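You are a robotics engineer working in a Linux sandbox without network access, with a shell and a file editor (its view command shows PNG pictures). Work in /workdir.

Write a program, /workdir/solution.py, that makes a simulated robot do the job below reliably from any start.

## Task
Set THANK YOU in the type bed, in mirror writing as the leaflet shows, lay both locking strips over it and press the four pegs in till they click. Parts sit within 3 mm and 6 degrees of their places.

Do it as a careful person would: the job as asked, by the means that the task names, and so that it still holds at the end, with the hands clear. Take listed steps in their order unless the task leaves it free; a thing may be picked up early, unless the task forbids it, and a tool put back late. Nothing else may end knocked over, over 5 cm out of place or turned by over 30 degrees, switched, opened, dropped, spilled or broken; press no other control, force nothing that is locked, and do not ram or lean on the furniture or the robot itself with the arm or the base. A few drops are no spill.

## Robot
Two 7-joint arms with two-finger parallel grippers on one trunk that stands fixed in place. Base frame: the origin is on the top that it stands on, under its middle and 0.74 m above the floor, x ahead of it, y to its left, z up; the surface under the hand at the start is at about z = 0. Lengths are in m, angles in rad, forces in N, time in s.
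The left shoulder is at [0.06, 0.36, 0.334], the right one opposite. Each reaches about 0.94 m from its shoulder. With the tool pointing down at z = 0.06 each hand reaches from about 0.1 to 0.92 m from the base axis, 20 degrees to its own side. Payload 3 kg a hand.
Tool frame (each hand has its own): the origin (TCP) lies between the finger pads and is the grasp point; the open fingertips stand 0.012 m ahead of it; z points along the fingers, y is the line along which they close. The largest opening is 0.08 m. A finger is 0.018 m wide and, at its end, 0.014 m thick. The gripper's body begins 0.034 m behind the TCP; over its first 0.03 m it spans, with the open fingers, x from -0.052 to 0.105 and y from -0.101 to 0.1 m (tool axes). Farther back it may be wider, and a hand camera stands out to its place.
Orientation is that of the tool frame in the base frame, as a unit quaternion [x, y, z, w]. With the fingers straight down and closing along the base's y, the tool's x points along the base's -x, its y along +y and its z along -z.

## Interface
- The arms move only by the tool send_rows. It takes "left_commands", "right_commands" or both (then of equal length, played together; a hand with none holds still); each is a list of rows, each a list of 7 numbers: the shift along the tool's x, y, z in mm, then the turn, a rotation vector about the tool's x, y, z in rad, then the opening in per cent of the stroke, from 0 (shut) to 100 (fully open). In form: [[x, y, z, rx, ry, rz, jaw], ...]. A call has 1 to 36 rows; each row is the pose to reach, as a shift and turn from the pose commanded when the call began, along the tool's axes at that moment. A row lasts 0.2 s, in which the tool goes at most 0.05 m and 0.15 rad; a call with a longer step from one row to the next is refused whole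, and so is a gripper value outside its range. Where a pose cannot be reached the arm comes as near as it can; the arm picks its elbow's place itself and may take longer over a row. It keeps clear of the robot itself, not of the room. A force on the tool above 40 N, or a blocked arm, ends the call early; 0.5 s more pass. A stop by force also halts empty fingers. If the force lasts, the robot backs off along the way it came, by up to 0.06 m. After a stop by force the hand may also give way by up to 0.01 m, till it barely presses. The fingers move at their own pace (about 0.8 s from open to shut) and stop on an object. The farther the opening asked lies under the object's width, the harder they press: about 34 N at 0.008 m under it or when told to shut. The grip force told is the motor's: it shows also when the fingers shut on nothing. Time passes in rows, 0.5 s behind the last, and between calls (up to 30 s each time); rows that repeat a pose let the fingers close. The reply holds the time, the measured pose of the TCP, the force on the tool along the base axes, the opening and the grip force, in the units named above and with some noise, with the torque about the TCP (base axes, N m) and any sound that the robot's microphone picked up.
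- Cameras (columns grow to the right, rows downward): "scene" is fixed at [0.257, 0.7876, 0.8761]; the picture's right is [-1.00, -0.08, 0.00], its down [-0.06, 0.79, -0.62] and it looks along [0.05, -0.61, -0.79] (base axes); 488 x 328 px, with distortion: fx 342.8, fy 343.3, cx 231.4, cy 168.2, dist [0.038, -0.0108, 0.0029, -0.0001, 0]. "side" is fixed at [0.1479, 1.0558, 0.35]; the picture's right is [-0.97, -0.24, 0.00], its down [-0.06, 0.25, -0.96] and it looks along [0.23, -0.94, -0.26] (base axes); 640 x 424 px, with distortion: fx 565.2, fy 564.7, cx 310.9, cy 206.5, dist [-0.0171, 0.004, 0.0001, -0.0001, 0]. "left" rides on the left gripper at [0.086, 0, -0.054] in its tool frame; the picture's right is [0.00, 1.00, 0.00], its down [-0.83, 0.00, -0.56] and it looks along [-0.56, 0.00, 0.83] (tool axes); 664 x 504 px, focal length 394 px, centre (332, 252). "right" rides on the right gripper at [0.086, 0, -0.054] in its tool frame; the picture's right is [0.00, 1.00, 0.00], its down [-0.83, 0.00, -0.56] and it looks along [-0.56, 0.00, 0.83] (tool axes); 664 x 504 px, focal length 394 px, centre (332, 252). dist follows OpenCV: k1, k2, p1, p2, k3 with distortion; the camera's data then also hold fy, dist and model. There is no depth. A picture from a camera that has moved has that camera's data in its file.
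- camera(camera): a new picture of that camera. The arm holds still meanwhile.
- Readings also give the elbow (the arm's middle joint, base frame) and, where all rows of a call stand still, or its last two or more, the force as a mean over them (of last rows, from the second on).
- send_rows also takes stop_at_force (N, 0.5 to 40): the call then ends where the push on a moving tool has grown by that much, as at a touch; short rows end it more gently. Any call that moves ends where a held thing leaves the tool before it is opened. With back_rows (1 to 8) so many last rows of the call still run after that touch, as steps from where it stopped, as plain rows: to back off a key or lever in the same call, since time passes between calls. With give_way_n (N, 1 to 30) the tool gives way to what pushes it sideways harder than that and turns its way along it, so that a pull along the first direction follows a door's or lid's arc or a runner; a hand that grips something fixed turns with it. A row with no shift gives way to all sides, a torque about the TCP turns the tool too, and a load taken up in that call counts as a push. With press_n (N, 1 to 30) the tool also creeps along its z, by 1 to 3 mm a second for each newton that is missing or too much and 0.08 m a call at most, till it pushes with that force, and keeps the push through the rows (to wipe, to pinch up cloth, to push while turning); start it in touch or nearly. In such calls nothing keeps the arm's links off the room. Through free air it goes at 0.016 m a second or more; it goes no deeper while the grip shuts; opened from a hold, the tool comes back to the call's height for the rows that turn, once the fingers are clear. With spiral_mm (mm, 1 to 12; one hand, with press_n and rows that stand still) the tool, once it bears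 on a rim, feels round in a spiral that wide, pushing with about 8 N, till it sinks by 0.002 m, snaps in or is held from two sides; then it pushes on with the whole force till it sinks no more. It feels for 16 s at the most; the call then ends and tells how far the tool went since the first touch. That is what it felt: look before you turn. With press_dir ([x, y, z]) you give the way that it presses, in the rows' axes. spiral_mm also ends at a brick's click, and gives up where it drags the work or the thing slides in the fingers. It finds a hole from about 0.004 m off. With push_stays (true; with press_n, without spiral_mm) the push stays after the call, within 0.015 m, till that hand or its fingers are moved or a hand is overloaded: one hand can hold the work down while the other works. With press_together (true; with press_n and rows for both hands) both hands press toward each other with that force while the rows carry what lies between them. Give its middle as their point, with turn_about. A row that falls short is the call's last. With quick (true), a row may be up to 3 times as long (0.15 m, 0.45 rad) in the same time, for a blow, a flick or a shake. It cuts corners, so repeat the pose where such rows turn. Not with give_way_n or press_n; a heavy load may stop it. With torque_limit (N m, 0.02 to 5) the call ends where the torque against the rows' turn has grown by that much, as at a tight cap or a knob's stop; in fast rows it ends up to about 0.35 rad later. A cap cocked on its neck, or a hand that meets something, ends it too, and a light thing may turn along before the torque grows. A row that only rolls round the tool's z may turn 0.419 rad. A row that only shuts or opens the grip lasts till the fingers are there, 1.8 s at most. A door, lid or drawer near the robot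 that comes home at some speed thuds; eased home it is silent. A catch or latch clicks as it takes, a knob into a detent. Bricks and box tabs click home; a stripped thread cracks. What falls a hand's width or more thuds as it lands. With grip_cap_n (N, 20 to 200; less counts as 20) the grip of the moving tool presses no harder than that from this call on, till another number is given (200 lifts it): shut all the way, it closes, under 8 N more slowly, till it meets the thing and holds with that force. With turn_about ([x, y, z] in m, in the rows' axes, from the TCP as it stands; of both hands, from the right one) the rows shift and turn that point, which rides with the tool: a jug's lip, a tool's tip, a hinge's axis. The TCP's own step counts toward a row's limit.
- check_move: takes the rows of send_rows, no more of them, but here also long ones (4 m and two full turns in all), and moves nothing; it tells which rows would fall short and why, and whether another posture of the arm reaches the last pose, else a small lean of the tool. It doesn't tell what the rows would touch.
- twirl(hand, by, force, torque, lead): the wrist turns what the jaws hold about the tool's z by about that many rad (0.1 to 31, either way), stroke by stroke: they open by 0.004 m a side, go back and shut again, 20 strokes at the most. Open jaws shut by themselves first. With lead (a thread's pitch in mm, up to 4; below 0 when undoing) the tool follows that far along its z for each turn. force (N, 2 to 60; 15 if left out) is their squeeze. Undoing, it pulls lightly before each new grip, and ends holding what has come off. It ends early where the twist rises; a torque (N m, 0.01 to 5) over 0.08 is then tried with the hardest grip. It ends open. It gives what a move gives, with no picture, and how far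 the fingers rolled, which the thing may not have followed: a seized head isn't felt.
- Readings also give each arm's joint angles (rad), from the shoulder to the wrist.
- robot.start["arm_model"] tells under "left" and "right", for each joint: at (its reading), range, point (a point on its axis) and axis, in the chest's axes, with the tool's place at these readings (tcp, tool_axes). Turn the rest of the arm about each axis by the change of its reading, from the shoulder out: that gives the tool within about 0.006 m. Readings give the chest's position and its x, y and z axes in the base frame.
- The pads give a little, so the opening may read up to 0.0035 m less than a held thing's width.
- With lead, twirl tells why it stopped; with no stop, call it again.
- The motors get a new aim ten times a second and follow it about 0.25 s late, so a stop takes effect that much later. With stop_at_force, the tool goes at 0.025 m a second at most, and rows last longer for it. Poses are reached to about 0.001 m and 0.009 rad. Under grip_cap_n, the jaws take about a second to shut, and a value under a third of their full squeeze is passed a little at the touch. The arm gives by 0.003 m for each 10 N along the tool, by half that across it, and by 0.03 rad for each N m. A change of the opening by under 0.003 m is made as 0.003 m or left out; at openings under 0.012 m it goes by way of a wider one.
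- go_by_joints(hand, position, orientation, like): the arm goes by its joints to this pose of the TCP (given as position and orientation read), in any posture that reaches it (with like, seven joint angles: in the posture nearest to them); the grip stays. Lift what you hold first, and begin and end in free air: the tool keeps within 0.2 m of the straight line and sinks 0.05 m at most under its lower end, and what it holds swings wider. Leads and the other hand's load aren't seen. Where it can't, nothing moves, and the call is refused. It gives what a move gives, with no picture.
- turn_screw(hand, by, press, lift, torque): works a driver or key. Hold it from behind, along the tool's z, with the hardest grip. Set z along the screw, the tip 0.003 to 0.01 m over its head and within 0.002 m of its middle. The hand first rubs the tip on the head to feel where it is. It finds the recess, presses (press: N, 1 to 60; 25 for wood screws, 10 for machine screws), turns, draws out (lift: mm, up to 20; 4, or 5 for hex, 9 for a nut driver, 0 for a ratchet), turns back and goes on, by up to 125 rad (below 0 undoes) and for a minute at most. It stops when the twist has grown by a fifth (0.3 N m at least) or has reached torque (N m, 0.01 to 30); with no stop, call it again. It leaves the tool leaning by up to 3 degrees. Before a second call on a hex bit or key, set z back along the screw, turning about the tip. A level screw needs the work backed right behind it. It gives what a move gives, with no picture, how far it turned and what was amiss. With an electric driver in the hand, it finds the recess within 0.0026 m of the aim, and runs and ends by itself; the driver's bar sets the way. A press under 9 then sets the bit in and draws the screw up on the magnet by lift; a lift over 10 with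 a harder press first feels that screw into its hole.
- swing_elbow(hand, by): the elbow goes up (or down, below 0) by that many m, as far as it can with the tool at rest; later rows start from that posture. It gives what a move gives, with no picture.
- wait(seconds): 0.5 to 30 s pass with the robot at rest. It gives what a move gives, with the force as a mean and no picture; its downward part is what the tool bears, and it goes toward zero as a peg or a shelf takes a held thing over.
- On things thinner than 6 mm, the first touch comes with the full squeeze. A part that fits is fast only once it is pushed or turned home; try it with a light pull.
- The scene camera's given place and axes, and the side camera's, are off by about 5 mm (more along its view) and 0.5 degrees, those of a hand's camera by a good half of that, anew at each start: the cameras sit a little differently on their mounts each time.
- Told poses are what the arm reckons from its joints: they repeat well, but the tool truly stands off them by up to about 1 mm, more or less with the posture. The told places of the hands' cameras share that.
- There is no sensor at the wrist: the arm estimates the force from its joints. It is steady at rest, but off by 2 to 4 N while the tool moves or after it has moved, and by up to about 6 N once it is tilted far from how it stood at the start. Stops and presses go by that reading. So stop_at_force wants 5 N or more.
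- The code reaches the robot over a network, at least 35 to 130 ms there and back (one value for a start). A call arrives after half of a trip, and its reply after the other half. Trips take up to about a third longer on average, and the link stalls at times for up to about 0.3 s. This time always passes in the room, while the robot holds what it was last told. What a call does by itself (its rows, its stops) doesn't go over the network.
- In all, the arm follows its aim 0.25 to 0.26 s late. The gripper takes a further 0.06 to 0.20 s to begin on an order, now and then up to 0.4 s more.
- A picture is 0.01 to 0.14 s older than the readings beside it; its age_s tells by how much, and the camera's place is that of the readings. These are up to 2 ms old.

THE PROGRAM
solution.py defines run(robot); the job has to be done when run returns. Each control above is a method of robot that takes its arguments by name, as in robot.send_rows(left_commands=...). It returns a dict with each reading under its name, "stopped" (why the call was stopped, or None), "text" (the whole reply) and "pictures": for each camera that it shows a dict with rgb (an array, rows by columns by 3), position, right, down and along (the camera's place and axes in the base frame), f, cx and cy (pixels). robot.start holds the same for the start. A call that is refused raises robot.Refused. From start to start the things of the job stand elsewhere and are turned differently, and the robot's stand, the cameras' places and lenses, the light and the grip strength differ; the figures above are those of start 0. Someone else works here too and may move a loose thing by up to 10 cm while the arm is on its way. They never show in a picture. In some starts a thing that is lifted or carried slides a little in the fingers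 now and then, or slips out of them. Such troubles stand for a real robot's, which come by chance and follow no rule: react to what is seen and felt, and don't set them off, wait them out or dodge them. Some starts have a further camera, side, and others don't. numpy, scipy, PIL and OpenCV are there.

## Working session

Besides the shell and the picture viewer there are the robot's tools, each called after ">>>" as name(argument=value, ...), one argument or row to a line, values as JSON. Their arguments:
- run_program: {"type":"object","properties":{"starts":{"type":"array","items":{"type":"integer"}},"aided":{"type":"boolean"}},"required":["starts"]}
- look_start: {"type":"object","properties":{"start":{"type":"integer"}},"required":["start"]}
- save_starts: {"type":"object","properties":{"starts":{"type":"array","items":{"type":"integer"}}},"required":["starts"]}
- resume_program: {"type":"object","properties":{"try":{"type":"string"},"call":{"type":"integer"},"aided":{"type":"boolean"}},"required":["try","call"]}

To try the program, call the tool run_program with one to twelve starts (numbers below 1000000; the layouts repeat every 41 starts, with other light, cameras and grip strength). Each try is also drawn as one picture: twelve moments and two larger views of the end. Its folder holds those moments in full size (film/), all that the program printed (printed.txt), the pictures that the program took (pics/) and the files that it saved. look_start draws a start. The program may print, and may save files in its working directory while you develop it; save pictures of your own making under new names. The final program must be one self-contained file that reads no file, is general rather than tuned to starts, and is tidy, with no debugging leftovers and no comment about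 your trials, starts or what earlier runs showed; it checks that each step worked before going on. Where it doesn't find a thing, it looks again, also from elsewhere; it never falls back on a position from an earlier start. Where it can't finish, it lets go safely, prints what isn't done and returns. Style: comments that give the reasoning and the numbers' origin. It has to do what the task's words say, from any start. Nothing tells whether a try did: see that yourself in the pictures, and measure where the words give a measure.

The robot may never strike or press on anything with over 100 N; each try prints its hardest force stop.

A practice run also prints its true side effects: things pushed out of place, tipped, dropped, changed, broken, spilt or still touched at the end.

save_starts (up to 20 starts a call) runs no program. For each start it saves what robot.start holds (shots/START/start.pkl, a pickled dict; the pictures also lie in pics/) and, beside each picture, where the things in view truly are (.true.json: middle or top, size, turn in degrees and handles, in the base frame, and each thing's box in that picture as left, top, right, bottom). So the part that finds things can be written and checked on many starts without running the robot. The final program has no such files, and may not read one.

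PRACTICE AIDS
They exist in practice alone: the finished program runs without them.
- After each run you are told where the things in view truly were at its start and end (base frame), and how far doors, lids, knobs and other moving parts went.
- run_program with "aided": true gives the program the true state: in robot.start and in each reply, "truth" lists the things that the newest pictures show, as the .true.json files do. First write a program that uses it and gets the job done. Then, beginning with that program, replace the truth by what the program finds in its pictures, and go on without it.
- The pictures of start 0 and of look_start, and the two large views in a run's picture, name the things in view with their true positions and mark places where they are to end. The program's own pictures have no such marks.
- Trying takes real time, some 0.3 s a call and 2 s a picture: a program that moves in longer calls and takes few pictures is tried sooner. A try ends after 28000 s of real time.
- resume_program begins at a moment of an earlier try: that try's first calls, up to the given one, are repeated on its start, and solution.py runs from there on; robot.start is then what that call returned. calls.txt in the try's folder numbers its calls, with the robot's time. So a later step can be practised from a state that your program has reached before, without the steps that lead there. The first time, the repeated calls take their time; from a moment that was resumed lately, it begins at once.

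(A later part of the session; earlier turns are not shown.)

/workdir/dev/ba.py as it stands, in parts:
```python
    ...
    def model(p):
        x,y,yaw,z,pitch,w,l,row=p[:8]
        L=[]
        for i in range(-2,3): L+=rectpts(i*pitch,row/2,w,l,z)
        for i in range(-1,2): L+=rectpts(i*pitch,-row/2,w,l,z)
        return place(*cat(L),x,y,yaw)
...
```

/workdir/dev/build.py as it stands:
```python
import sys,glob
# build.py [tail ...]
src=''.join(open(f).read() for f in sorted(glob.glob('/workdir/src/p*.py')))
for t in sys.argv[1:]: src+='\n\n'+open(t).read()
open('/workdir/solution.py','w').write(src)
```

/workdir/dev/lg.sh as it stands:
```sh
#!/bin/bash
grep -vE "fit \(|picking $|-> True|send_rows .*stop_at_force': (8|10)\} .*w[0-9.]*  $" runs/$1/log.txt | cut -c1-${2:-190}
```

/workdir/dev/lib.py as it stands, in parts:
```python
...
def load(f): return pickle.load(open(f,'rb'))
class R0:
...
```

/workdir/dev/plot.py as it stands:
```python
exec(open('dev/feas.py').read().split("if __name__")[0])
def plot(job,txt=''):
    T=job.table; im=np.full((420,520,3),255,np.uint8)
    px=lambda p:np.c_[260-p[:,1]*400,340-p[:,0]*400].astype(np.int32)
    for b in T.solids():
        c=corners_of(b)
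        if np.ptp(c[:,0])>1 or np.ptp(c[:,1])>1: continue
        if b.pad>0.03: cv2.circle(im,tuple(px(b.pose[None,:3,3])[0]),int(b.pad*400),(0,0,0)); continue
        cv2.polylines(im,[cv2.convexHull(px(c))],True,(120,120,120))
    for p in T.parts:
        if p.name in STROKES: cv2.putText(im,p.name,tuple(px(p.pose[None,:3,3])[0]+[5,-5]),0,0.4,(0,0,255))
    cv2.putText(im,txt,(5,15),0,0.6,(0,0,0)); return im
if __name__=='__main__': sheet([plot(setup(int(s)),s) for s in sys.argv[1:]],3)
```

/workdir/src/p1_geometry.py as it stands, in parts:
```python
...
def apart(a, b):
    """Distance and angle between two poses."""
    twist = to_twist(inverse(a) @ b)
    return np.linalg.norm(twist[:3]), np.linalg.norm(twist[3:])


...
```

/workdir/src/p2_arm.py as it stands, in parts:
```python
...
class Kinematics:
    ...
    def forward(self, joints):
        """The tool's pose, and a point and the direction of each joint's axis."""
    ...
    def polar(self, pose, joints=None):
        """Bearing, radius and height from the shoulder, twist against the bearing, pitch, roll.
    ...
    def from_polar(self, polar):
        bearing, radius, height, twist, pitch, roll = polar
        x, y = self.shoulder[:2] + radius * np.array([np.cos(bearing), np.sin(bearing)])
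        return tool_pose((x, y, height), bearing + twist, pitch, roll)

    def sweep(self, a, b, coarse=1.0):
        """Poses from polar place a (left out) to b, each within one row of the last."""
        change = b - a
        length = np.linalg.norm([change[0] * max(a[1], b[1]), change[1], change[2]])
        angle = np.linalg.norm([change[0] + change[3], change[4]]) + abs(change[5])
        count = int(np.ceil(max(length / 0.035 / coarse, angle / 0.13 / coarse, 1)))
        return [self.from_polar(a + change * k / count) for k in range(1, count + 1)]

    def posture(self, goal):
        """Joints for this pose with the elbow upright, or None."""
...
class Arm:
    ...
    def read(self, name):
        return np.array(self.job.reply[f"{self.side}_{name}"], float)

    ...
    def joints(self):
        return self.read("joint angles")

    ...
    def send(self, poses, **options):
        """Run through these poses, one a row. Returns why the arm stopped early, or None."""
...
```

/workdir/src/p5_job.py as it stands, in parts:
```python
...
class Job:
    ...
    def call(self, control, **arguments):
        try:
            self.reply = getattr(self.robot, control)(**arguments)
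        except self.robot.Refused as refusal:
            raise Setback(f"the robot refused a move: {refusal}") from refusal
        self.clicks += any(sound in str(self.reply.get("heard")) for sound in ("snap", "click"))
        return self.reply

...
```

```bash
cd /workdir; cat > /tmp/a.py <<'E'
exec(open('dev/lib.py').read())
for run in ['020_start19','020_start38']:
  job=Job(R0(int(run.split('start')[1])))
  print(run)
  for f in sorted(glob.glob(f'runs/{run}/v*.pkl')):
    P=load(f); job.reply=P['read']; out=[]
    for a in job.arms:
        up=a.model.posture(a.pose)
        d=np.nan if up is None else np.linalg.norm(a.model.forward(up)[1][3]-a.model.forward(a.joints)[1][3])
        out.append(d)
    a=job.arms[P['cam']=='right']
    if not out[P['cam']=='right']<0.07: print(f[-7:-4],P['tag'],P['cam'],P['read']['time_s'],np.round(out,2),a.joints.round(2),a.model.polar(a.pose,a.joints).round(2))
E
python /tmp/a.py | head -120; grep -c go_by_joints runs/020_*/log.txt
```

```text
020_start19
001 find_work_place left 4.0 [0.09 0.01] [ 0.11 -0.72 -0.43  2.45 -0.01  1.42 -1.74] [ 0.3   0.34  0.42 -1.83 -0.27 -0.  ]
011 park left 67.5 [0.09 0.06] [ 0.3  -0.4   0.82  2.45  0.19  1.58 -0.23] [-1.16  0.31  0.28 -0.    0.6  -0.  ]
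058 park left 487.5 [0.12 0.07] [-0.51  0.65  0.93  1.74 -0.39  1.62  0.32] [-0.27  0.53  0.21  0.    0.59  0.  ]
082 park left 665.3 [0.08 0.  ] [ 0.38 -0.38  0.75  2.46  0.17  1.57 -0.22] [-1.17  0.31  0.29 -0.    0.59 -0.  ]
097 park left 782.3 [0.09 0.03] [ 0.12  0.4   0.56  2.45 -1.1   0.38  1.71] [-0.77  0.48  0.07  0.82 -0.21 -0.  ]
098 resting left 793.0 [0.09 0.03] [ 0.2   0.38  0.55  2.48 -1.13  0.37  1.77] [-0.85  0.47  0.07  0.84 -0.21 -0.  ]
099 picking left 806.6 [0.23 0.03] [-0.41  0.8   1.12  2.35 -1.17  0.78 -1.56] [-0.81  0.48  0.07 -2.33 -0.    0.  ]
102 park right 845.3 [0.32 0.16] [ 1.84  0.82 -0.86  1.89  0.84  0.83 -0.25] [ 1.04  0.62  0.09 -0.26 -0.01 -0.  ]
103 park right 847.1 [0.32 0.16] [ 1.81  0.87 -0.83  1.86  0.87  0.84 -0.27] [ 1.04  0.62  0.06 -0.26  0.02 -0.  ]
104 picking right 878.7 [0.  0.1] [ 1.74  0.49 -0.67  2.35  0.67  0.48 -1.57] [ 1.    0.5   0.07  1.1   0.   -0.  ]
105 picking right 880.7 [0.  0.1] [ 1.62  0.41 -0.55  2.44  1.1   0.34 -1.53] [ 0.97  0.48  0.07  0.64 -0.21 -0.  ]
106 resting right 891.1 [0.  0.1] [ 1.6   0.43 -0.56  2.42  1.14  0.35 -1.54] [ 0.94  0.49  0.06  0.63 -0.21  0.  ]
109 meeting right 930.4 [0.27 0.09] [ 1.92  0.34 -1.12  2.51  1.9   0.78 -2.35] [ 0.87  0.5   0.14  0.7  -0.8   0.  ]
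110 set_part right 938.9 [0.26 0.17] [ 2.38  0.56 -1.12  2.48  0.96  0.62 -0.31] [ 1.14  0.45  0.09 -0.36  0.    0.  ]
111 set_part right 940.7 [0.26 0.18] [ 2.29  0.63 -1.02  2.44  1.03  0.66 -0.36] [ 1.14  0.45  0.06 -0.36  0.05  0.  ]
114 park right 995.9 [0.03 0.07] [ 2.01  0.41 -0.61  2.36  0.47  0.93 -3.17] [ 1.42  0.41  0.07  2.77 -0.43  0.  ]
138 park right 1329.3 [0.08 0.08] [ 2.04  0.42 -0.64  2.35  0.49  0.94 -3.18] [ 1.42  0.42  0.07  2.76 -0.44 -0.  ]
139 park right 1339.3 [0.13 0.16] [ 2.12  0.78 -0.86  2.05  0.9   0.74 -1.68] [ 1.26  0.58  0.07  1.11  0.   -0.  ]
140 park right 1359.7 [0.   0.15] [ 1.77  1.07 -0.85  1.51  0.91  1.   -0.92] [ 1.11  0.7   0.06  0.46  0.   -0.  ]
142 meeting right 1393.4 [0.03 0.23] [ 2.28  0.76 -1.55  2.6   1.94  1.19 -2.17] [ 0.84  0.48  0.17  0.73 -0.79 -0.  ]
143 meeting right 1395.6 [0.03 0.23] [ 2.19  0.78 -1.41  2.54  2.03  1.18 -2.18] [ 0.88  0.5   0.14  0.7  -0.8   0.01]
144 park left 1421.5 [0.09 0.31] [-1.15 -0.33  1.91  2.3   0.26  1.35 -0.25] [-0.78  0.39  0.19 -0.01  0.59  0.  ]
145 park right 1432.7 [0.13 0.34] [ 2.55  1.13 -1.98  2.47  0.77  2.02 -0.4 ] [ 0.96  0.3   0.29 -0.58  0.6   0.  ]
147 park left 1446.3 [0.08 0.31] [ 0.39 -0.37  0.74  2.45  0.16  1.58 -0.2 ] [-1.17  0.31  0.29 -0.    0.6  -0.  ]
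151 park left 1495.5 [0.16 0.31] [ 2.48  0.52 -0.99  2.54  1.01  0.52  0.85] [-1.32  0.43  0.07  1.57  0.    0.  ]
152 park right 1517.0 [0.28 0.23] [ 2.31  0.78 -1.56  2.61  1.96  1.2  -2.15] [ 0.85  0.48  0.17  0.72 -0.78  0.  ]
153 park right 1519.2 [0.28 0.23] [ 2.21  0.8  -1.41  2.55  2.05  1.18 -2.17] [ 0.88  0.5   0.14  0.69 -0.8  -0.  ]
154 park right 1549.2 [0.04 0.13] [ 1.73  0.62 -0.77  2.18  0.75  0.63 -3.51] [0.92 0.55 0.08 3.01 0.   0.  ]
155 park left 1568.3 [0.09 0.32] [ 0.05  0.38  0.68  2.47 -0.58  0.44  0.37] [-0.82  0.47  0.08 -0.05  0.    0.  ]
156 meeting right 1587.9 [0.07 0.31] [ 2.57  0.95 -1.65  2.93  2.1   1.37 -2.2 ] [ 0.88  0.38  0.14  0.69 -0.79  0.01]
157 meeting right 1590.2 [0.07 0.29] [ 2.49  0.93 -1.5   2.85  2.2   1.31 -2.21] [ 0.92  0.4   0.12  0.65 -0.78  0.  ]
158 park right 1616.4 [0.01 0.25] [ 2.34  0.83 -1.19  2.51  1.31  0.78 -1.48] [ 0.96  0.43  0.06  0.62  0.   -0.01]
160 meeting right 1647.1 [0.28 0.24] [ 2.3   0.79 -1.56  2.6   1.95  1.21 -2.13] [ 0.85  0.48  0.17  0.72 -0.78  0.01]
161 meeting right 1649.5 [0.28 0.24] [ 2.2   0.81 -1.41  2.54  2.05  1.19 -2.17] [ 0.88  0.5   0.14  0.69 -0.79  0.  ]
162 park right 1675.1 [0.11 0.19] [ 2.38  0.7  -1.09  2.32  1.    0.74 -3.37] [ 1.23  0.5   0.09  2.69 -0.    0.  ]
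163 park right 1677.0 [0.11 0.19] [ 2.28  0.72 -0.98  2.28  1.03  0.73 -3.39] [ 1.23  0.5   0.06  2.69 -0.03 -0.01]
194 meeting right 1894.5 [0.04 0.24] [ 2.3   0.82 -1.56  2.62  1.98  1.23 -2.15] [ 0.84  0.48  0.17  0.72 -0.79 -0.  ]
195 meeting right 1896.8 [0.04 0.24] [ 2.21  0.83 -1.42  2.55  2.06  1.21 -2.17] [ 0.87  0.5   0.14  0.69 -0.8   0.  ]
196 park left 1920.4 [0.14 0.3 ] [-1.05 -0.49  1.79  2.28  0.39  1.4  -0.37] [-0.78  0.39  0.18 -0.01  0.59 -0.  ]
020_start38
002 find_work_place right 10.3 [0.04 0.11] [ 0.46 -0.78 -0.47  2.49 -0.05  1.35 -1.45] [-0.    0.34  0.42  1.57 -0.27 -0.  ]
023 park left 159.8 [0.07 0.1 ] [ 0.9   0.83  0.49  1.58 -0.25  0.72 -0.95] [-1.33  0.72  0.11 -1.03 -0.21 -0.  ]
024 park right 189.9 [0.04 0.13] [-0.74 -0.53  0.87  2.77  0.31  1.38 -0.32] [ 0.09  0.24  0.21 -0.    0.6   0.  ]
028 park left 234.3 [0.09 0.01] [ 0.86  1.18  0.75  1.09 -0.77  1.13  0.81] [-1.3   0.77  0.08  0.51 -0.   -0.  ]
029 park left 243.6 [0.14 0.08] [ 0.64  1.25  0.98  1.24 -0.88  1.   -0.76] [-1.29  0.76  0.08 -1.07 -0.21  0.  ]
030 resting left 253.8 [0.09 0.08] [ 0.77  1.38  1.04  0.93 -0.86  1.3  -1.62] [-1.29  0.77  0.08 -1.85 -0.21 -0.  ]
031 picking left 262.1 [0.11 0.08] [ 0.78  1.29  0.98  1.06 -1.01  1.22 -1.49] [-1.29  0.77  0.08 -1.85  0.    0.  ]
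032 set_part left 275.5 [0.17 0.08] [-0.05  0.66  1.01  2.26 -0.91  0.71  0.05] [-1.01  0.52  0.09 -0.56 -0.    0.  ]
033 set_part left 278.0 [0.18 0.08] [ 0.04  0.74  0.89  2.23 -1.01  0.63  0.1 ] [-1.01  0.53  0.05 -0.56 -0.04 -0.  ]
034 set_part left 292.5 [0.16 0.08] [-0.    0.65  0.96  2.26 -0.91  0.67  0.06] [-1.01  0.52  0.08 -0.55 -0.01  0.  ]
035 park right 317.8 [0.06 0.16] [ 0.56  0.72  0.88  2.09 -0.86  0.74 -0.1 ] [ 1.45  0.57  0.08  0.66  0.   -0.  ]
036 set_part right 331.1 [0.06 0.09] [-0.27  0.29  0.99  2.64 -0.61  0.42 -0.29] [0.84 0.42 0.09 0.73 0.   0.  ]
037 set_part right 333.5 [0.06 0.11] [-0.06  0.39  0.74  2.59 -0.86  0.36 -0.1 ] [ 0.84  0.42  0.06  0.73  0.   -0.01]
038 set_part right 341.9 [0.06 0.09] [-0.17  0.31  0.88  2.62 -0.7   0.4  -0.22] [ 0.84  0.42  0.08  0.73  0.01 -0.01]
039 park left 364.7 [0.14 0.11] [ 0.48  0.89  0.78  1.71 -0.79  0.88 -1.12] [-1.15  0.66  0.08 -1.57  0.    0.  ]
041 set_part left 385.0 [0.07 0.11] [ 0.18  0.33  0.7   2.47 -0.48  0.46 -0.29] [-0.94  0.47  0.09 -0.63 -0.   -0.  ]
042 set_part left 387.5 [0.09 0.11] [ 0.25  0.44  0.59  2.44 -0.65  0.4  -0.19] [-0.94  0.47  0.06 -0.65 -0.   -0.  ]
043 set_part left 398.3 [0.08 0.11] [ 0.19  0.37  0.67  2.46 -0.55  0.44 -0.24] [-0.94  0.47  0.08 -0.63  0.   -0.  ]
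060 park left 585.0 [0.1  0.01] [ 0.78  0.65  0.6   1.99 -0.57  0.68 -1.15] [-1.37  0.6   0.08 -1.52  0.   -0.  ]
067 park right 651.9 [0.13 0.1 ] [-0.44  0.37  1.11  2.24  0.05  1.19  0.69] [ 0.77  0.44  0.19 -0.78  0.59  0.01]
069 park left 681.9 [0.15 0.14] [-0.03  0.58  0.92  2.34 -0.87  0.62  0.  ] [-0.98  0.5   0.08 -0.6   0.01 -0.  ]
070 park left 683.2 [0.15 0.14] [-0.01  0.6   0.89  2.34 -0.9   0.59  0.02] [-0.97  0.5   0.07 -0.59 -0.   -0.01]
071 park left 693.2 [0.15 0.14] [-0.04  0.58  0.93  2.34 -0.87  0.61  0.  ] [-0.97  0.5   0.08 -0.59 -0.   -0.  ]
078 meeting right 776.3 [0.26 0.2 ] [ 2.13 -0.65 -1.6   2.7   0.7   0.08 -1.85] [ 0.68  0.46  0.17  0.89 -0.78  0.01]
079 meeting right 778.6 [0.26 0.23] [ 2.32 -0.77 -1.74  2.65  0.69 -0.03 -1.89] [ 0.71  0.48  0.14  0.85 -0.8   0.01]
085 park left 853.1 [0.11 0.02] [ 1.76  0.59 -0.69  2.1   0.61  0.66 -0.91] [-1.06  0.57  0.09 -0.51  0.    0.  ]
086 park left 855.0 [0.11 0.02] [ 1.71  0.64 -0.63  2.09  0.66  0.61 -0.95] [-1.06  0.57  0.06 -0.51 -0.    0.  ]
095 park left 989.2 [0.15 0.32] [ 1.71  0.61 -0.85  2.31  0.88  0.59  0.17] [-0.77  0.5   0.06  0.77 -0.    0.  ]
111 park left 1110.4 [0.13 0.01] [ 1.62  0.56 -0.77  2.32  0.8   0.54  0.21] [-0.77  0.5   0.06  0.77 -0.01 -0.  ]
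114 park right 1143.1 [0.  0.1] [ 0.31 -0.4   0.82  2.46  0.19  1.58 -0.23] [ 1.17  0.31  0.29 -0.    0.6  -0.  ]
117 park left 1160.7 [0.09 0.17] [ 0.33 -0.4   0.79  2.46  0.18  1.57 -0.23] [-1.17  0.31  0.28 -0.    0.59 -0.  ]
122 park right 1214.2 [0.33 0.14] [ 1.69  0.58 -0.84  2.34  0.87  0.57  0.16] [ 0.76  0.5   0.06 -0.76  0.01 -0.  ]
127 park left 1270.5 [0.1  0.01] [ 1.9   0.47 -0.72  2.29  0.59  0.57 -0.86] [-1.14  0.52  0.09 -0.44  0.   -0.01]
128 park left 1272.5 [0.1  0.01] [ 1.82  0.52 -0.62  2.3   0.7   0.48 -0.94] [-1.13  0.52  0.07 -0.44 -0.04  0.  ]
runs/020_start0/log.txt:20
runs/020_start1/log.txt:26
runs/020_start19/log.txt:52
runs/020_start38/log.txt:30
```

```bash
cd /workdir; dev/lg.sh 020_start19 200 | awk '/#864 bring/,/#915/' | head -80; python - <<'E'
import pickle
s=pickle.load(open('shots/19/start.pkl','rb'))
for k,v in s['arm_model']['right'].items(): print(k,v)
E
```

```text
#864 bring  peg <[ 60. -29.  34.] [-0.  0.  0.]>
  #864 pick  peg<[236.5 189.    9. ] [33.1  0.  90. ]> <[ 60. -29.  34.] [-0.  0.  0.]>
      -> (right, Grasp(skew w26 <[-5.  -1.1  0.8] [180.  -78.1 -90. ]>)) 0.2s
    #864 park left array
      #865 t1331.0 go_by_joints left {} [391.  360.6 419.8] F [0.  1.7 0.9] w37.6  
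    #870 measure  view139 peg<[236.5 189.    9. ] [33.1  0.  90. ]>
      -> (right, Grasp(skew w26 <[-5.  -0.9  0.5] [180.  -80.9 -90. ]>)) 0.1s
    #876 grip right peg<[239.3 187.7   9. ] [35.9  0.  90. ]> Grasp(skew w26 <[-5.  -0.9  0.5] [180.  -80.9 -90. ]>) <[-0.3  0.6  5.1] [ 99.   -0.1 -90.4]>
    -> right 
  #878 put_down  right <[ 60. -29.  34.] [-0.  0.  0.]>
    #878 resting  right
      -> <[370.3 266.9   9. ] [-54.3   0.   90. ]> 0.5s
    !! Setback the right hand has no free way to [0.4 0.3 0.1]
  #878 put_down  right <[ 60. -29.  34.] [-0.  0.  0.]>
    #878 resting  right
      -> <[369.5 266.9   9. ] [-9.3  0.  90. ]> 0.5s
    #878 park left array
      #879 t1352.4 go_by_joints left {} [  3.6 684.7 248.9] F [-0.1  3.8 -0.2] w37.6  
    #885 t1363.9 send_rows right {'stop_at_force': 6} [370.1 266.5  13.9] F [-0.4  2.   0.7] w23.5  
  #887 pick  peg<[369.5 266.9   9. ] [-9.3  0.  90. ]> <[ 60. -29.  34.] [-0.  0.  0.]>
      -> (left, Grasp(lower w8 <[ -8.6   0.  -11. ] [-0.  0. 90.]>)) 0.0s
    #887 park right array
    #893 measure  view141 peg<[369.5 266.9   9. ] [-9.3  0.  90. ]>
      -> (left, Grasp(lower w8 <[ -5.   0. -11.] [-0.  0. 90.]>)) 0.0s
    #899 grip left peg<[368.6 268.4   9. ] [-8.1  0.  90. ]> Grasp(lower w8 <[ -5.   0. -11.] [-0.  0. 90.]>) <[-11.7  -0.3   5.3] [  0.2   0.4 -89.7]>
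    -> left 
  #901 hand_over  left <[ 60. -29.  34.] [-0.  0.  0.]>
    #901 meeting  left
      -> (<[380.  70. 110.] [-90.   0. 135.]>, Grasp(top w18 <[ 0.   0.  14.5] [ 180.    0. -180.]>)) 0.0s
    #909 grip right peg<[368.6 268.4   9. ] [-8.1  0.  90. ]> Grasp(top w18 <[ 0.   0.  14.5] [ 180.    0. -180.]>) <[ 0.1  0.5 14.9] [179.9  -0.  179.6]>
    -> right 
  #912 set_part  right <[ 60. -29.  34.] [-0.  0.  0.]>
    !! Setback the right hand has no free way to [0.2 0.1 0.1]
  #912 set_part  right <[ 60. -29.  34.] [180.   0.   0.]>
    !! Setback the right hand has no free way to [0.2 0.1 0.1]
  #912 set_part  right <[ 60. -29.  34.] [30.  0.  0.]>
    !! Setback the right hand has no free way to [0.2 0.1 0.1]
  #912 set_part  right <[ 60. -29.  34.] [-30.   0.   0.]>
    !! Setback the right hand has no free way to [0.2 0.1 0.1]
  #912 set_part  right <[ 60. -29.  34.] [150.   0.   0.]>
    !! Setback the right hand has no free way to [0.2 0.1 0.1]
  #912 set_part  right <[ 60. -29.  34.] [-150.    0.    0.]>
    !! Setback the right hand has no free way to [0.2 0.1 0.1]
  #912 empty_hands  <[ 60. -29.  34.] [-0.  0.  0.]>
    #912 put_down  right <[ 60. -29.  34.] [-0.  0.  0.]>
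      #912 resting  right
        -> <[390.2  32.6  12. ] [134.8   0.    0. ]> 0.2s
      !! Setback the right hand has no free way to [0.4 0.  0.1]
    #913 t1412.3 send_rows right {'stop_at_force': 6} [382.4  45.7  41.9] F [-0.6  1.8  0.3] w16.6  the force on the tool changed by as much as was asked; the c
  !! Setback a peg is not in its place: the right hand has no free way to [0.2 0.1 0.1]
#915 inspect  [4 steps]
at [0.6161, 0.4372, 0.06196, 1.51948, -0.0281, 1.18752, 0.68277]
range [[-2.86234, 2.86234], [-1.72788, 1.72788], [-2.86234, 2.86234], [0.10472, 3.03687], [-2.86234, 2.86234], [-0.57596, 3.12414], [-3.64774, 2.07694]]
point [[0.06, -0.36, 0.0], [0.06, -0.36, 0.0], [0.1692, -0.2827, 0.2863], [0.2271, -0.2354, 0.2514], [0.5287, 0.0069, 0.1837], [0.5287, 0.0069, 0.1837], [0.5968, 0.0624, 0.0765]]
axis [[0.0, 0.0, 1.0], [-0.5778, 0.8161, 0.0], [0.3456, 0.2447, 0.9059], [-0.6226, 0.7821, 0.0263], [0.7189, 0.5849, -0.3755], [-0.631, 0.7758, 0.0002], [-0.0014, -0.0009, -1.0]]
slides [False, False, False, False, False, False, False]
tcp [0.5967, 0.0623, -0.0235]
tool_axes [[-1.0, -0.0001, 0.0014], [-0.0001, 1.0, -0.0009], [-0.0014, -0.0009, -1.0]]
```

```bash
cd /workdir; grep -l swing_elbow runs/*/calls.txt runs/*/solution.py 2>/dev/null; cat dev/elb.py; grep -h -i "swing" runs/*/printed.txt runs/*/log.txt 2>/dev/null| head -20; grep -B1 go_by_joints runs/020_start19/calls.txt | head -30
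```

```text
import sys,re,pickle,numpy as np
from scipy.spatial.transform import Rotation as Rot
S=pickle.load(open('shots/0/start.pkl','rb'))
class Arm:
    def __init__(s,h):
        m=S['arm_model'][h]; s.at=np.array(m['at']); s.rng=np.array(m['range']); ch=np.array(S['chest position'])
        s.pt=np.array(m['point'])+ch; s.ax=np.array(m['axis']); s.ax/=np.linalg.norm(s.ax,axis=1)[:,None]
        s.p=np.array(m['tcp'])+ch; s.R=np.array(m['tool_axes']).T
    def fk(s,q):
        R=np.eye(3); t=np.zeros(3); A=[];P=[]
        Rs=Rot.from_rotvec(s.ax*(q-s.at)[:,None]).as_matrix()
        for i in range(7):
            A.append(R@s.ax[i]); P.append(R@s.pt[i]+t); t=t+R@(s.pt[i]-Rs[i]@s.pt[i]); R=R@Rs[i]
        p=R@s.p+t; A=np.array(A); P=np.array(P)
        return p,R@s.R,np.vstack([np.cross(A,p-P).T,A.T])
def moves(run):
    out=[]
    class Rb:
        start=S
    src=open(f'runs/{run}/solution.py').read(); ns={}; exec(src,ns)
    B=ns['B']
    def mv(s,h,p,R=None,**k): out.append((h,np.array(p,float),R)); s.last={'text':''}
    B.move=mv; B.pic=lambda s,c:None; ns['print']=lambda *a:None
    ns['run'](Rb())
    Q=[np.array(eval(m)) for m in re.findall(r' q (\[.*?\])',open(f'runs/{run}/printed.txt').read())]
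    return list(zip(out,Q))
for run in ['005_start0','007_start0']:
    A={h:Arm(h) for h in('left','right')}; cur={h:A[h].at for h in A}
    for (h,p,R),qt in moves(run):
        a=A[h]; q=cur[h].copy(); p0,R0,_=a.fk(q); rv=Rot.from_matrix(R0.T@R).as_rotvec()
        for k in np.linspace(0,1,40)[1:]:
            for it in range(2):
                pp,RR,J=a.fk(q); e=np.r_[p0+(p-p0)*k-pp,Rot.from_matrix(R0@Rot.from_rotvec(rv*k).as_matrix()@RR.T).as_rotvec()]
                q=q+J.T@np.linalg.solve(J@J.T+1e-5*np.eye(6),e)
        print(h,'true',qt,'dls',q.round(2),'dq3 %.2f  (moved %.2f)'%(qt[2]-q[2],qt[2]-cur[h][2]),'fkerr %.1f'%(1000*np.linalg.norm(a.fk(qt)[0]-p)))
        cur[h]=qt
5 9.6 s camera
6 11.9 s go_by_joints
--
12 19.1 s camera
13 20.9 s go_by_joints
--
17 27.3 s camera
18 29.4 s go_by_joints
--
34 52.2 s camera
35 54.3 s go_by_joints
--
43 67.5 s camera
44 69.7 s go_by_joints
45 71.0 s go_by_joints
--
162 216.8 s camera
163 219.2 s go_by_joints
--
255 329.6 s send_rows
256 331.0 s go_by_joints
--
321 429.5 s send_rows
322 431.4 s go_by_joints
--
352 472.3 s camera
353 474.0 s go_by_joints
--
359 487.5 s camera
360 490.0 s go_by_joints
```

```bash
cd /workdir; cat > /tmp/tail_gbj.py <<'E'
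np.set_printoptions(precision=2, suppress=True, linewidth=200)
def run(robot):
    job = Job(robot); arm = job.arms[1]; m = arm.model
    def go(polar, tag=''):
        goal = m.from_polar(np.array(polar, float)); q = m.posture(goal); q0 = arm.joints; t0 = job.reply['time_s']
        if q is None: print('no posture', polar); return
        try:
            r = job.call('go_by_joints', hand=arm.side, position=goal[:3, 3].tolist(), orientation=Rotation.from_matrix(goal[:3, :3]).as_quat().tolist(), like=q.tolist())
        except Setback as e:
            print(tag, polar, 'REFUSED', e); return
        print(tag, polar, 'dq', q - q0, 'dt %.1f' % (r['time_s'] - t0), 'qerr', arm.joints - q, 'perr %.1f mm %.3f' % (apart(arm.pose, goal)[0] * 1e3, apart(arm.pose, goal)[1]), r['stopped'])
        return r
    r = go([0, 0.45, 0.3, 0, 0, 0]); print(r['text'][:300])
    go([0, 0.45, 0.3, 0.3, 0, 0]); go([0, 0.45, 0.3, 2.5, 0, 0]); go([0, 0.45, 0.3, -1.5, 0, 0]); go([0, 0.45, 0.3, 3.3, 0, 0])
    go([0.9, 0.45, 0.3, 0, 0, 0]); go([-0.9, 0.45, 0.3, 0, 0, 0]); go([0.9, 0.45, 0.3, 0, 0, 0], 'wide'); go([0.3, 0.45, 0.3, 0, 0, 0])
    go([0.3, 0.5, 0.1, 0, 0, 0]); go([0.6, 0.5, 0.065, 1, 0, 0]); go([0.3, 0.45, 0.065, -1, 0, 0]); go([0.3, 0.45, 0.07, -1, 0.02, 0]);  go([0.3, 0.452, 0.07, -1, 0.02, 0])
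    go([0.88, 0.5, 0.14, 0.7, -0.8, 0], 'handover'); go([0.5, 0.45, 0.09, -0.3, 0, 0]); go([0.5, 0.3, 0.4, 0, 0.6, 0]); go([0.3, 0.75, 0.1, 0, 0, 0]); go([0.3, 0.35, 0.1, 0, 0, 0])
    go([0.3, 0.45, 0.2, 0, 0, 0])
    # drift by rows, then swing_elbow
    a = m.polar(arm.pose, arm.joints); arm.send(m.sweep(a, np.array([0.8, 0.5, 0.15, 2.5, -0.3, 0])))
    print('drifted', arm.joints, arm.read('elbow'), 'upright', m.posture(arm.pose)); t0 = job.reply['time_s']; p0 = arm.pose
    r = job.call('swing_elbow', hand='right', by=0.3); print(r['text'][:200]); print(arm.joints, arm.read('elbow'), r['time_s'] - t0, apart(arm.pose, p0))
E
python dev/build.py /tmp/tail_gbj.py; python dev/plot.py 0 19 38 >/dev/null
```

```text
(no output)
```

View /workdir/pics/m.png

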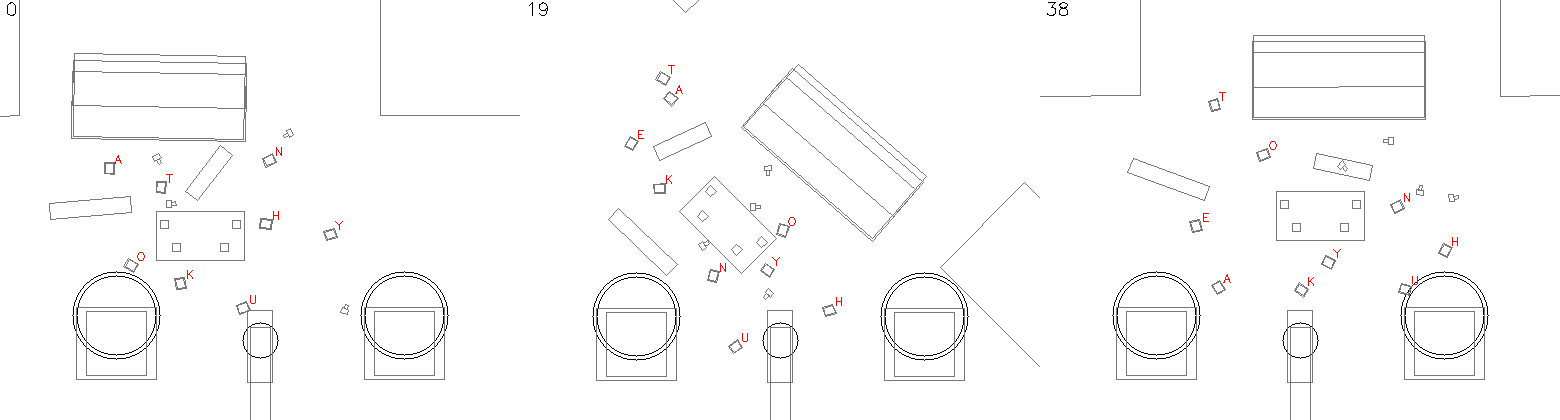

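```bash
cd /workdir; sed -i 's/go(\[0.3, 0.75, 0.1, 0, 0, 0\])/go([0.6, 0.6, 0.1, 0, 0, 0])/' /tmp/tail_gbj.py; python dev/build.py /tmp/tail_gbj.py
```

```text
(no output)
```

>>> run_program(
  starts=[0],
)

```text
start 0: the program ran to its end; ended at 68 s after 23 calls; force stops 0; side effects: none; picture: runs/021_start0/film.png
truly, at the start (base frame, m): letter t block middle [0.382, 0.247, 0.019], turned -94.0 degrees; letter h block middle [0.29, -0.015, 0.019], turned 174.0 degrees; letter a block middle [0.429, 0.376, 0.019], turned 89.0 degrees; letter n block middle [0.449, -0.023, 0.019], turned 23.0 degrees; letter k block middle [0.141, 0.199, 0.019], turned -81.0 degrees; long locking strip middle [0.33, 0.424, 0.004], turned 95.0 degrees; letter y block middle [0.264, -0.176, 0.019], turned -162.0 degrees; letter o block middle [0.187, 0.322, 0.019], turned -32.0 degrees; letter u block middle [0.08, 0.042, 0.019], turned 19.0 degrees; short locking strip middle [0.417, 0.127, 0.004], turned -38.0 degrees; locking peg middle [0.452, 0.255, 0.009], turned 30.0 degrees; locking peg middle [0.341, 0.222, 0.009], turned 92.0 degrees; locking peg middle [0.077, -0.214, 0.009], turned 158.0 degrees; locking peg middle [0.515, -0.07, 0.009], turned -60.0 degrees; leaflet middle [0.605, 0.252, 0.133], turned -91.0 degrees; carton of blank cards middle [0.64, -0.47, 0.035], turned -83.0 degrees
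truly, at the end (base frame, m): letter t block middle [0.382, 0.247, 0.019], turned -94.0 degrees; letter h block middle [0.29, -0.015, 0.019], turned 174.0 degrees; letter a block middle [0.429, 0.376, 0.019], turned 89.0 degrees; letter n block middle [0.449, -0.023, 0.019], turned 23.0 degrees; letter k block middle [0.141, 0.199, 0.019], turned -81.0 degrees; long locking strip middle [0.33, 0.424, 0.004], turned 95.0 degrees; letter y block middle [0.264, -0.176, 0.019], turned -162.0 degrees; letter o block middle [0.187, 0.322, 0.019], turned -32.0 degrees; letter u block middle [0.08, 0.042, 0.019], turned 19.0 degrees; short locking strip middle [0.417, 0.127, 0.004], turned -38.0 degrees; locking peg middle [0.452, 0.255, 0.009], turned 30.0 degrees; locking peg middle [0.341, 0.222, 0.009], turned 92.0 degrees; locking peg middle [0.077, -0.214, 0.009], turned 158.0 degrees; locking peg middle [0.515, -0.07, 0.009], turned -60.0 degrees; letter l block middle [0.23, -0.095, 0.019], turned -110.0 degrees; leaflet middle [0.605, 0.252, 0.133], turned -91.0 degrees
] perr 0.1 mm 0.005 None
wide [0.9, 0.45, 0.3, 0, 0, 0] dq [ 1.75 -0.    0.04  0.    0.01  0.   -0.01] dt 3.6 qerr [-0.07 -0.    0.07  0.    0.02 -0.   -0.02] perr 0.6 mm 0.004 None
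 [0.3, 0.45, 0.3, 0, 0, 0] dq [-0.53  0.   -0.07 -0.   -0.02  0.    0.02] dt 1.7 qerr [-0. -0.  0.  0. -0. -0.  0.] perr 0.8 mm 0.004 None
 [0.3, 0.5, 0.1, 0, 0, 0] dq [ 0.    0.54 -0.   -0.04  0.   -0.49 -0.  ] dt 1.7 qerr [-0.01 -0.    0.01 -0.   -0.01 -0.    0.01] perr 0.2 mm 0.004 None
 [0.6, 0.5, 0.065, 1, 0, 0] dq [ 0.31  0.09 -0.01 -0.01  0.01 -0.08 -1.01] dt 2.1 qerr [ 0.02 -0.   -0.02  0.    0.01 -0.   -0.01] perr 0.4 mm 0.003 None
 [0.3, 0.45, 0.065, -1, 0, 0] dq [-0.32 -0.09  0.02  0.17 -0.01 -0.08  2.01] dt 3.4 qerr [ 0.01 -0.   -0.01  0.    0.   -0.   -0.  ] perr 0.3 mm 0.006 None
 [0.3, 0.45, 0.07, -1, 0.02, 0] dq [-0.02 -0.01  0.02 -0.    0.04  0.03 -0.04] dt 0.9 qerr [-0.01 -0.    0.01  0.   -0.   -0.   -0.  ] perr 0.4 mm 0.003 None
 [0.3, 0.452, 0.07, -1, 0.02, 0] dq [ 0.01  0.   -0.01 -0.01  0.    0.    0.  ] dt 0.7 qerr [-0.01  0.    0.01 -0.   -0.   -0.   -0.  ] perr 0.2 mm 0.003 None
handover [0.88, 0.5, 0.14, 0.7, -0.8, 0] dq [ 0.52 -0.11  0.   -0.05  1.79  0.2  -3.41] dt 5.4 qerr [-0.09  0.    0.09 -0.   -0.   -0.01 -0.  ] perr 0.4 mm 0.002 None
 [0.5, 0.45, 0.09, -0.3, 0, 0] dq [-0.22  0.05 -0.1   0.08 -1.83 -0.15  2.76] dt 4.4 qerr [ 0.04  0.   -0.03 -0.    0.02  0.01 -0.02] perr 0.6 mm 0.005 None
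 [0.5, 0.3, 0.4, 0, 0.6, 0] dq [-0.04 -0.61  0.03 -0.28 -0.02  1.49 -0.28] dt 2.8 qerr [-0.01 -0.    0.01  0.    0.   -0.    0.  ] perr 0.5 mm 0.004 None
 [0.6, 0.6, 0.1, 0, 0, 0] dq [ 0.11  0.9  -0.01 -0.25 -0.   -1.25  0.  ] dt 2.5 qerr [-0.02  0.    0.02  0.   -0.02 -0.    0.01] perr 0.2 mm 0.004 None
 [0.3, 0.35, 0.1, 0, 0, 0] dq [-0.28 -0.52 -0.02  0.85  0.02 -0.33 -0.01] dt 2.2 qerr [ 0.09 -0.   -0.1   0.   -0.01 -0.01  0.01] perr 0.8 mm 0.005 None
 [0.3, 0.45, 0.2, 0, 0, 0] dq [-0.09 -0.05  0.1  -0.34  0.01  0.39 -0.01] dt 1.3 qerr [ 0.09  0.   -0.09 -0.   -0.01  0.    0.01] perr 0.5 mm 0.002 None
drifted [ 0.5   0.27  0.26  2.21  0.12  0.93 -2.62] [ 0.19 -0.26  0.62] upright [ 0.78  0.26 -0.03  2.2   0.21  0.94 -2.69]
time_s: 68.0
left_position: [0.5017, 0.2903, 0.3495]
left_orientation: [0.0, 1.0, 0.0, 0.0]
left_contact_force: [0.2, 0.0, 0.0]
left_ft_torque: [0.0, 0.0, 0.0]
left_grip_width: 0.08
left_grasp_force: 
[ 0.5   0.27  0.26  2.21  0.12  0.93 -2.62] [ 0.19 -0.26  0.62] 1.0 (np.float64(0.00029999999999998756), np.float64(0.001994266408040006))
```

```bash
cd /workdir; cat runs/021_start0/printed.txt | head -24; ls runs/021_start0/film; cat runs/021_start0/calls.txt
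```

```text
 [0, 0.45, 0.3, 0, 0, 0] dq [-0.08 -0.3  -0.06  0.33  0.   -0.03 -0.14] dt 1.4 qerr [ 0.01  0.   -0.01 -0.   -0.    0.    0.  ] perr 0.6 mm 0.000 None
time_s: 1.4
left_position: [0.5017, 0.2898, 0.3495]
left_orientation: [0.001, 1.0, 0.0, 0.0]
left_contact_force: [-0.1, 0.1, -0.3]
left_ft_torque: [-0.03, -0.02, 0.01]
left_grip_width: 0.08
left_grasp_force: 0.1
left_joint angles: [0.077, -0.316, 0.075, 2.363, 0.026, 1.094, 0.136]
left_elbow: [0.040
 [0, 0.45, 0.3, 0.3, 0, 0] dq [-0.01 -0.    0.01  0.    0.   -0.   -0.3 ] dt 1.2 qerr [ 0.05  0.   -0.05 -0.   -0.01  0.    0.01] perr 0.2 mm 0.001 None
 [0, 0.45, 0.3, 2.5, 0, 0] dq [-0.05 -0.    0.05  0.    0.01 -0.   -2.21] dt 3.7 qerr [ 0.03  0.   -0.03 -0.   -0.01 -0.    0.01] perr 0.3 mm 0.003 None
 [0, 0.45, 0.3, -1.5, 0, 0] dq [-0.04 -0.    0.03  0.    0.01  0.    3.99] dt 6.2 qerr [-0.01  0.    0.01 -0.    0.   -0.   -0.  ] perr 0.7 mm 0.004 None
 [0, 0.45, 0.3, 3.3, 0, 0] dq [ 0.01 -0.   -0.01  0.   -0.    0.   -4.8 ] dt 7.1 qerr [ 0.03 -0.   -0.03  0.   -0.01 -0.    0.  ] perr 0.6 mm 0.005 None
 [0.9, 0.45, 0.3, 0, 0, 0] dq [ 0.87  0.    0.03 -0.    0.01  0.    3.3 ] dt 5.2 qerr [-0.06  0.    0.06 -0.    0.02  0.   -0.01] perr 0.8 mm 0.004 None
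 [-0.9, 0.45, 0.3, 0, 0, 0] dq [-1.74 -0.   -0.06  0.   -0.02 -0.    0.01] dt 3.6 qerr [ 0.05  0.   -0.04 -0.   -0.01 -0.    0.01] perr 0.1 mm 0.005 None
wide [0.9, 0.45, 0.3, 0, 0, 0] dq [ 1.75 -0.    0.04  0.    0.01  0.   -0.01] dt 3.6 qerr [-0.07 -0.    0.07  0.    0.02 -0.   -0.02] perr 0.6 mm 0.004 None
 [0.3, 0.45, 0.3, 0, 0, 0] dq [-0.53  0.   -0.07 -0.   -0.02  0.    0.02] dt 1.7 qerr [-0. -0.  0.  0. -0. -0.  0.] perr 0.8 mm 0.004 None
 [0.3, 0.5, 0.1, 0, 0, 0] dq [ 0.    0.54 -0.   -0.04  0.   -0.49 -0.  ] dt 1.7 qerr [-0.01 -0.    0.01 -0.   -0.01 -0.    0.01] perr 0.2 mm 0.004 None
 [0.6, 0.5, 0.065, 1, 0, 0] dq [ 0.31  0.09 -0.01 -0.01  0.01 -0.08 -1.01] dt 2.1 qerr [ 0.02 -0.   -0.02  0.    0.01 -0.   -0.01] perr 0.4 mm 0.003 None
 [0.3, 0.45, 0.065, -1, 0, 0] dq [-0.32 -0.09  0.02  0.17 -0.01 -0.08  2.01] dt 3.4 qerr [ 0.01 -0.   -0.01  0.    0.   -0.   -0.  ] perr 0.3 mm 0.006 None
 [0.3, 0.45, 0.07, -1, 0.02, 0] dq [-0.02 -0.01  0.02 -0.    0.04  0.03 -0.04] dt 0.9 qerr [-0.01 -0.    0.01  0.   -0.   -0.   -0.  ] perr 0.4 mm 0.003 None
 [0.3, 0.452, 0.07, -1, 0.02, 0] dq [ 0.01  0.   -0.01 -0.01  0.    0.    0.  ] dt 0.7 qerr [-0.01  0.    0.01 -0.   -0.   -0.   -0.  ] perr 0.2 mm 0.003 None
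handover [0.88, 0.5, 0.14, 0.7, -0.8, 0] dq [ 0.52 -0.11  0.   -0.05  1.79  0.2  -3.41] dt 5.4 qerr [-0.09  0.    0.09 -0.   -0.   -0.01 -0.  ] perr 0.4 mm 0.002 None
00_0s.png
01_6s.png
02_12s.png
03_20s.png
04_25s.png
05_32s.png
06_43s.png
07_48s.png
08_55s.png
09_61s.png
10_67s.png
11_68s.png
1 1.4 s go_by_joints
2 2.6 s go_by_joints
3 6.3 s go_by_joints
4 12.5 s go_by_joints
5 19.6 s go_by_joints
6 24.8 s go_by_joints
7 28.4 s go_by_joints
8 32.0 s go_by_joints
9 33.7 s go_by_joints
10 35.4 s go_by_joints
11 37.5 s go_by_joints
12 40.9 s go_by_joints
13 41.8 s go_by_joints
14 42.5 s go_by_joints
15 47.9 s go_by_joints
16 52.3 s go_by_joints
17 55.1 s go_by_joints
18 57.6 s go_by_joints
19 59.8 s go_by_joints
20 61.1 s go_by_joints
21 65.7 s send_rows
22 67.0 s send_rows
23 68.0 s swing_elbow
```

View /workdir/runs/021_start0/film.png

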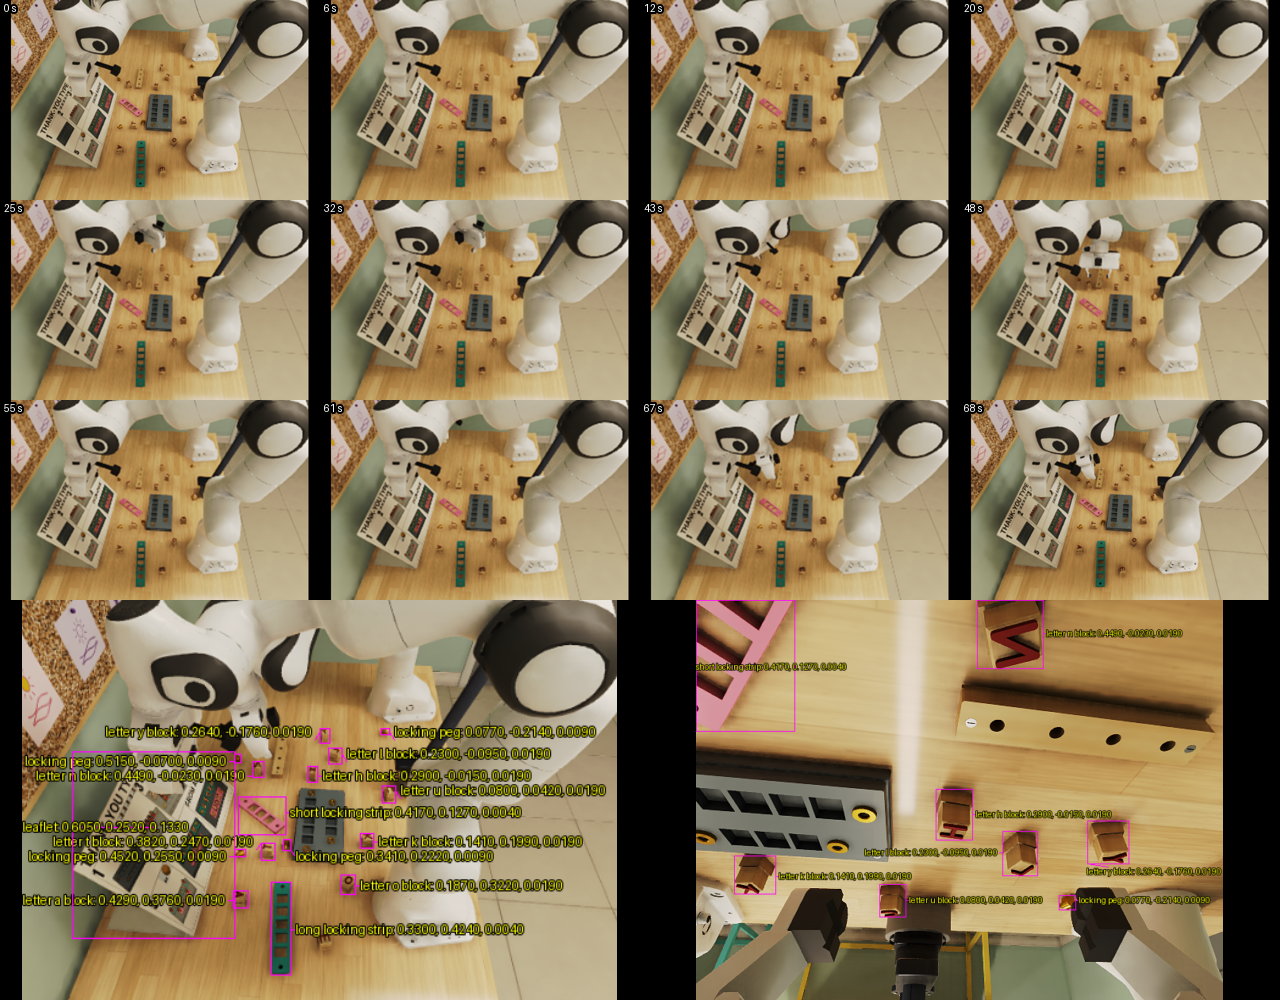

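```bash
cd /workdir; awk '/#297 bring/,/#369/' runs/020_start19/log.txt | cut -c1-330 | head -60
```

```text
#297 bring  long <[ 0. 29. 26.] [-0.  0.  0.]>
  #297 pick  long<[246.3 338.9   0. ] [45.9  0.   0. ]> <[ 0. 29. 26.] [-0.  0.  0.]>
    #297 picking 
      -> (left, Grasp(top w38 <[30.   0.  16.7] [180.   0. 155.]>)) 0.2s
    #301 measure  view50 long<[246.3 338.9   0. ] [45.9  0.   0. ]>
    #301 picking 
      -> (left, Grasp(top w38 <[30.   0.  16.9] [  -0.    0. -150.]>)) 0.3s
    #305 measure  view51 long<[244.2 342.6   0. ] [46.  0.  0.]>
    #305 picking 
      -> (left, Grasp(top w38 <[30.   0.  16.9] [  -0.    0. -150.]>)) 0.2s
    #308 t409.0 send_rows left {'stop_at_force': 10} [264.9 363.   18.6] F [ 0.7  1.8 -0.2] w49.3  
    #311 grip left long<[244.5 342.3   0. ] [46.  0.  0.]> Grasp(top w38 <[30.   0.  16.9] [  -0.    0. -150.]>) <[16.6 -0.7 30. ] [ -0.4   0.2 149.6]>
      -> True 
    -> left 
  #313 put_down  left <[ 0. 29. 26.] [-0.  0.  0.]>
    #313 resting  left
      -> <[306.4 402.8   0. ] [-90.2   0.    0. ]> 0.2s
    fit (view52) green moved [-1.2 -0.4  0.3] [0.1 0.1 0.2] 0.97 335
    fit (view52) green moved [-1.2 -2.9  4.6] [0.2 0.1 0.2] 0.97 336
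       in hand off grasp [-1.  -1.1 -0.1 -0.  -0.3 -0.2]
    #318 t425.4 send_rows left {'stop_at_force': 8} [307.7 373.8  22.8] F [-1.6  3.5 -0.1] w36.7  
    #319 t427.5 send_rows left {'stop_at_force': 6} [307.3 373.5  17.9] F [-0.8  3.6  1.4] w36.7  the force on the tool changed by as much as was asked; the c
    #320 t428.3 send_rows left {} [307.1 373.5  17.5] F [-1.1  4.1  1.3] w38.4  the force on the tool passed its limit at 40 N (the readings
  #321 pick  long<[306.4 402.8   0. ] [-90.2   0.    0. ]> <[ 0. 29. 26.] [-0.  0.  0.]>
    #321 picking 
      -> (right, Grasp(top w38 <[60.  0. 14.] [ 180.    0. -180.]>)) 0.1s
    #322 t431.4 go_by_joints right {} [ 344.  -196.1  419. ] F [-1.4  1.  -0.1] w31.3  
    #322 park left array
    #329 measure  view53 long<[306.4 402.8   0. ] [-90.2   0.    0. ]>
    #329 picking 
      -> (right, Grasp(top w38 <[-60.   0.  14.] [ -0.   0. 180.]>)) 0.1s
    #332 t448.8 send_rows right {'stop_at_force': 10} [307.2 337.9  15.1] F [-0.8  0.9 -1.7] w49.3  
    #335 grip right long<[308.1 398.    0. ] [89.6  0.   0. ]> Grasp(top w38 <[-60.   0.  14.] [ -0.   0. 180.]>) <[-60.   -0.6  15. ] [   0.2    0.1 -179.9]>
      -> True 
    -> right 
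  #337 set_part  right <[ 0. 29. 26.] [180.   0.   0.]>
    fit (view54) green moved [ 2.6  1.8 -0.7] [0.2 0.1 0.4] 0.85 157
    fit (view54) green moved [ 1.3  2.2 -3.2] [-0.1  0.4 -0.1] 0.31 197
       in hand off grasp [-3.1 -1.   1.5 -0.2  0.1 -0.4]
    #341 t458.6 send_rows right {'stop_at_force': 8} [264.8  68.7  68.7] F [-0.5  1.6 -1.5] w37.0  
    fit (view55) green moved [ 0.1  0.2 -0.1] [-0.1 -0.2  0.1] 0.89 158
    fit (view55) green moved [-3.5 -3.7  2.8] [ 0.   1.3 -0.1] 0.43 173
       in hand off grasp [-3.3 -1.1  1.9 -0.2 -0.1 -0.4]
    fit (view55) dark moved [0.6 0.4 0. ] [0. 0. 0.] 0.58 52
    #346 t466.1 send_rows right {'stop_at_force': 7} [265.1  68.6  41.3] F [-1.1  2.9 -1.6] w37.0  
    #349 shows_set  view56 long <[ 0. 29. 26.] [180.   0.   0.]>
      fit (view56) dark moved [0.2 0.  0. ] [0. 0. 0.] 0.70 30
      fit (view56) green moved [-1.4 -0.   0. ] [-0.  -0.   0.1] 0.96 136
      -> True 
    -> True 
#349 bring  short <[  0. -29.  26.] [-0.  0.  0.]>
  #349 pick  short<[495.5 243.7   0. ] [115.3   0.    0. ]> <[  0. -29.  26.] [-0.  0.  0.]>
    #349 picking 
      -> (right, Grasp(top w38 <[ 0.  0. 14.] [ -0.   0. 180.]>)) 0.1s
    #352 measure  view57 short<[495.5 243.7   0. ] [115.3   0.    0. ]>
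      fit (view57) pink moved [ 1.5 -0.6  0. ] [ 0.   0.  -0.1] 0.49 267
      !! Lost the short strip is no longer where it was
    !! Lost the short strip is no longer where it was
  #352 search  short [0.5 0.2 0. ]
    #353 t474.0 go_by_joints left {} [-127.9  630.1  420.9] F [0.3 2.8 0.5] w48.9  
```

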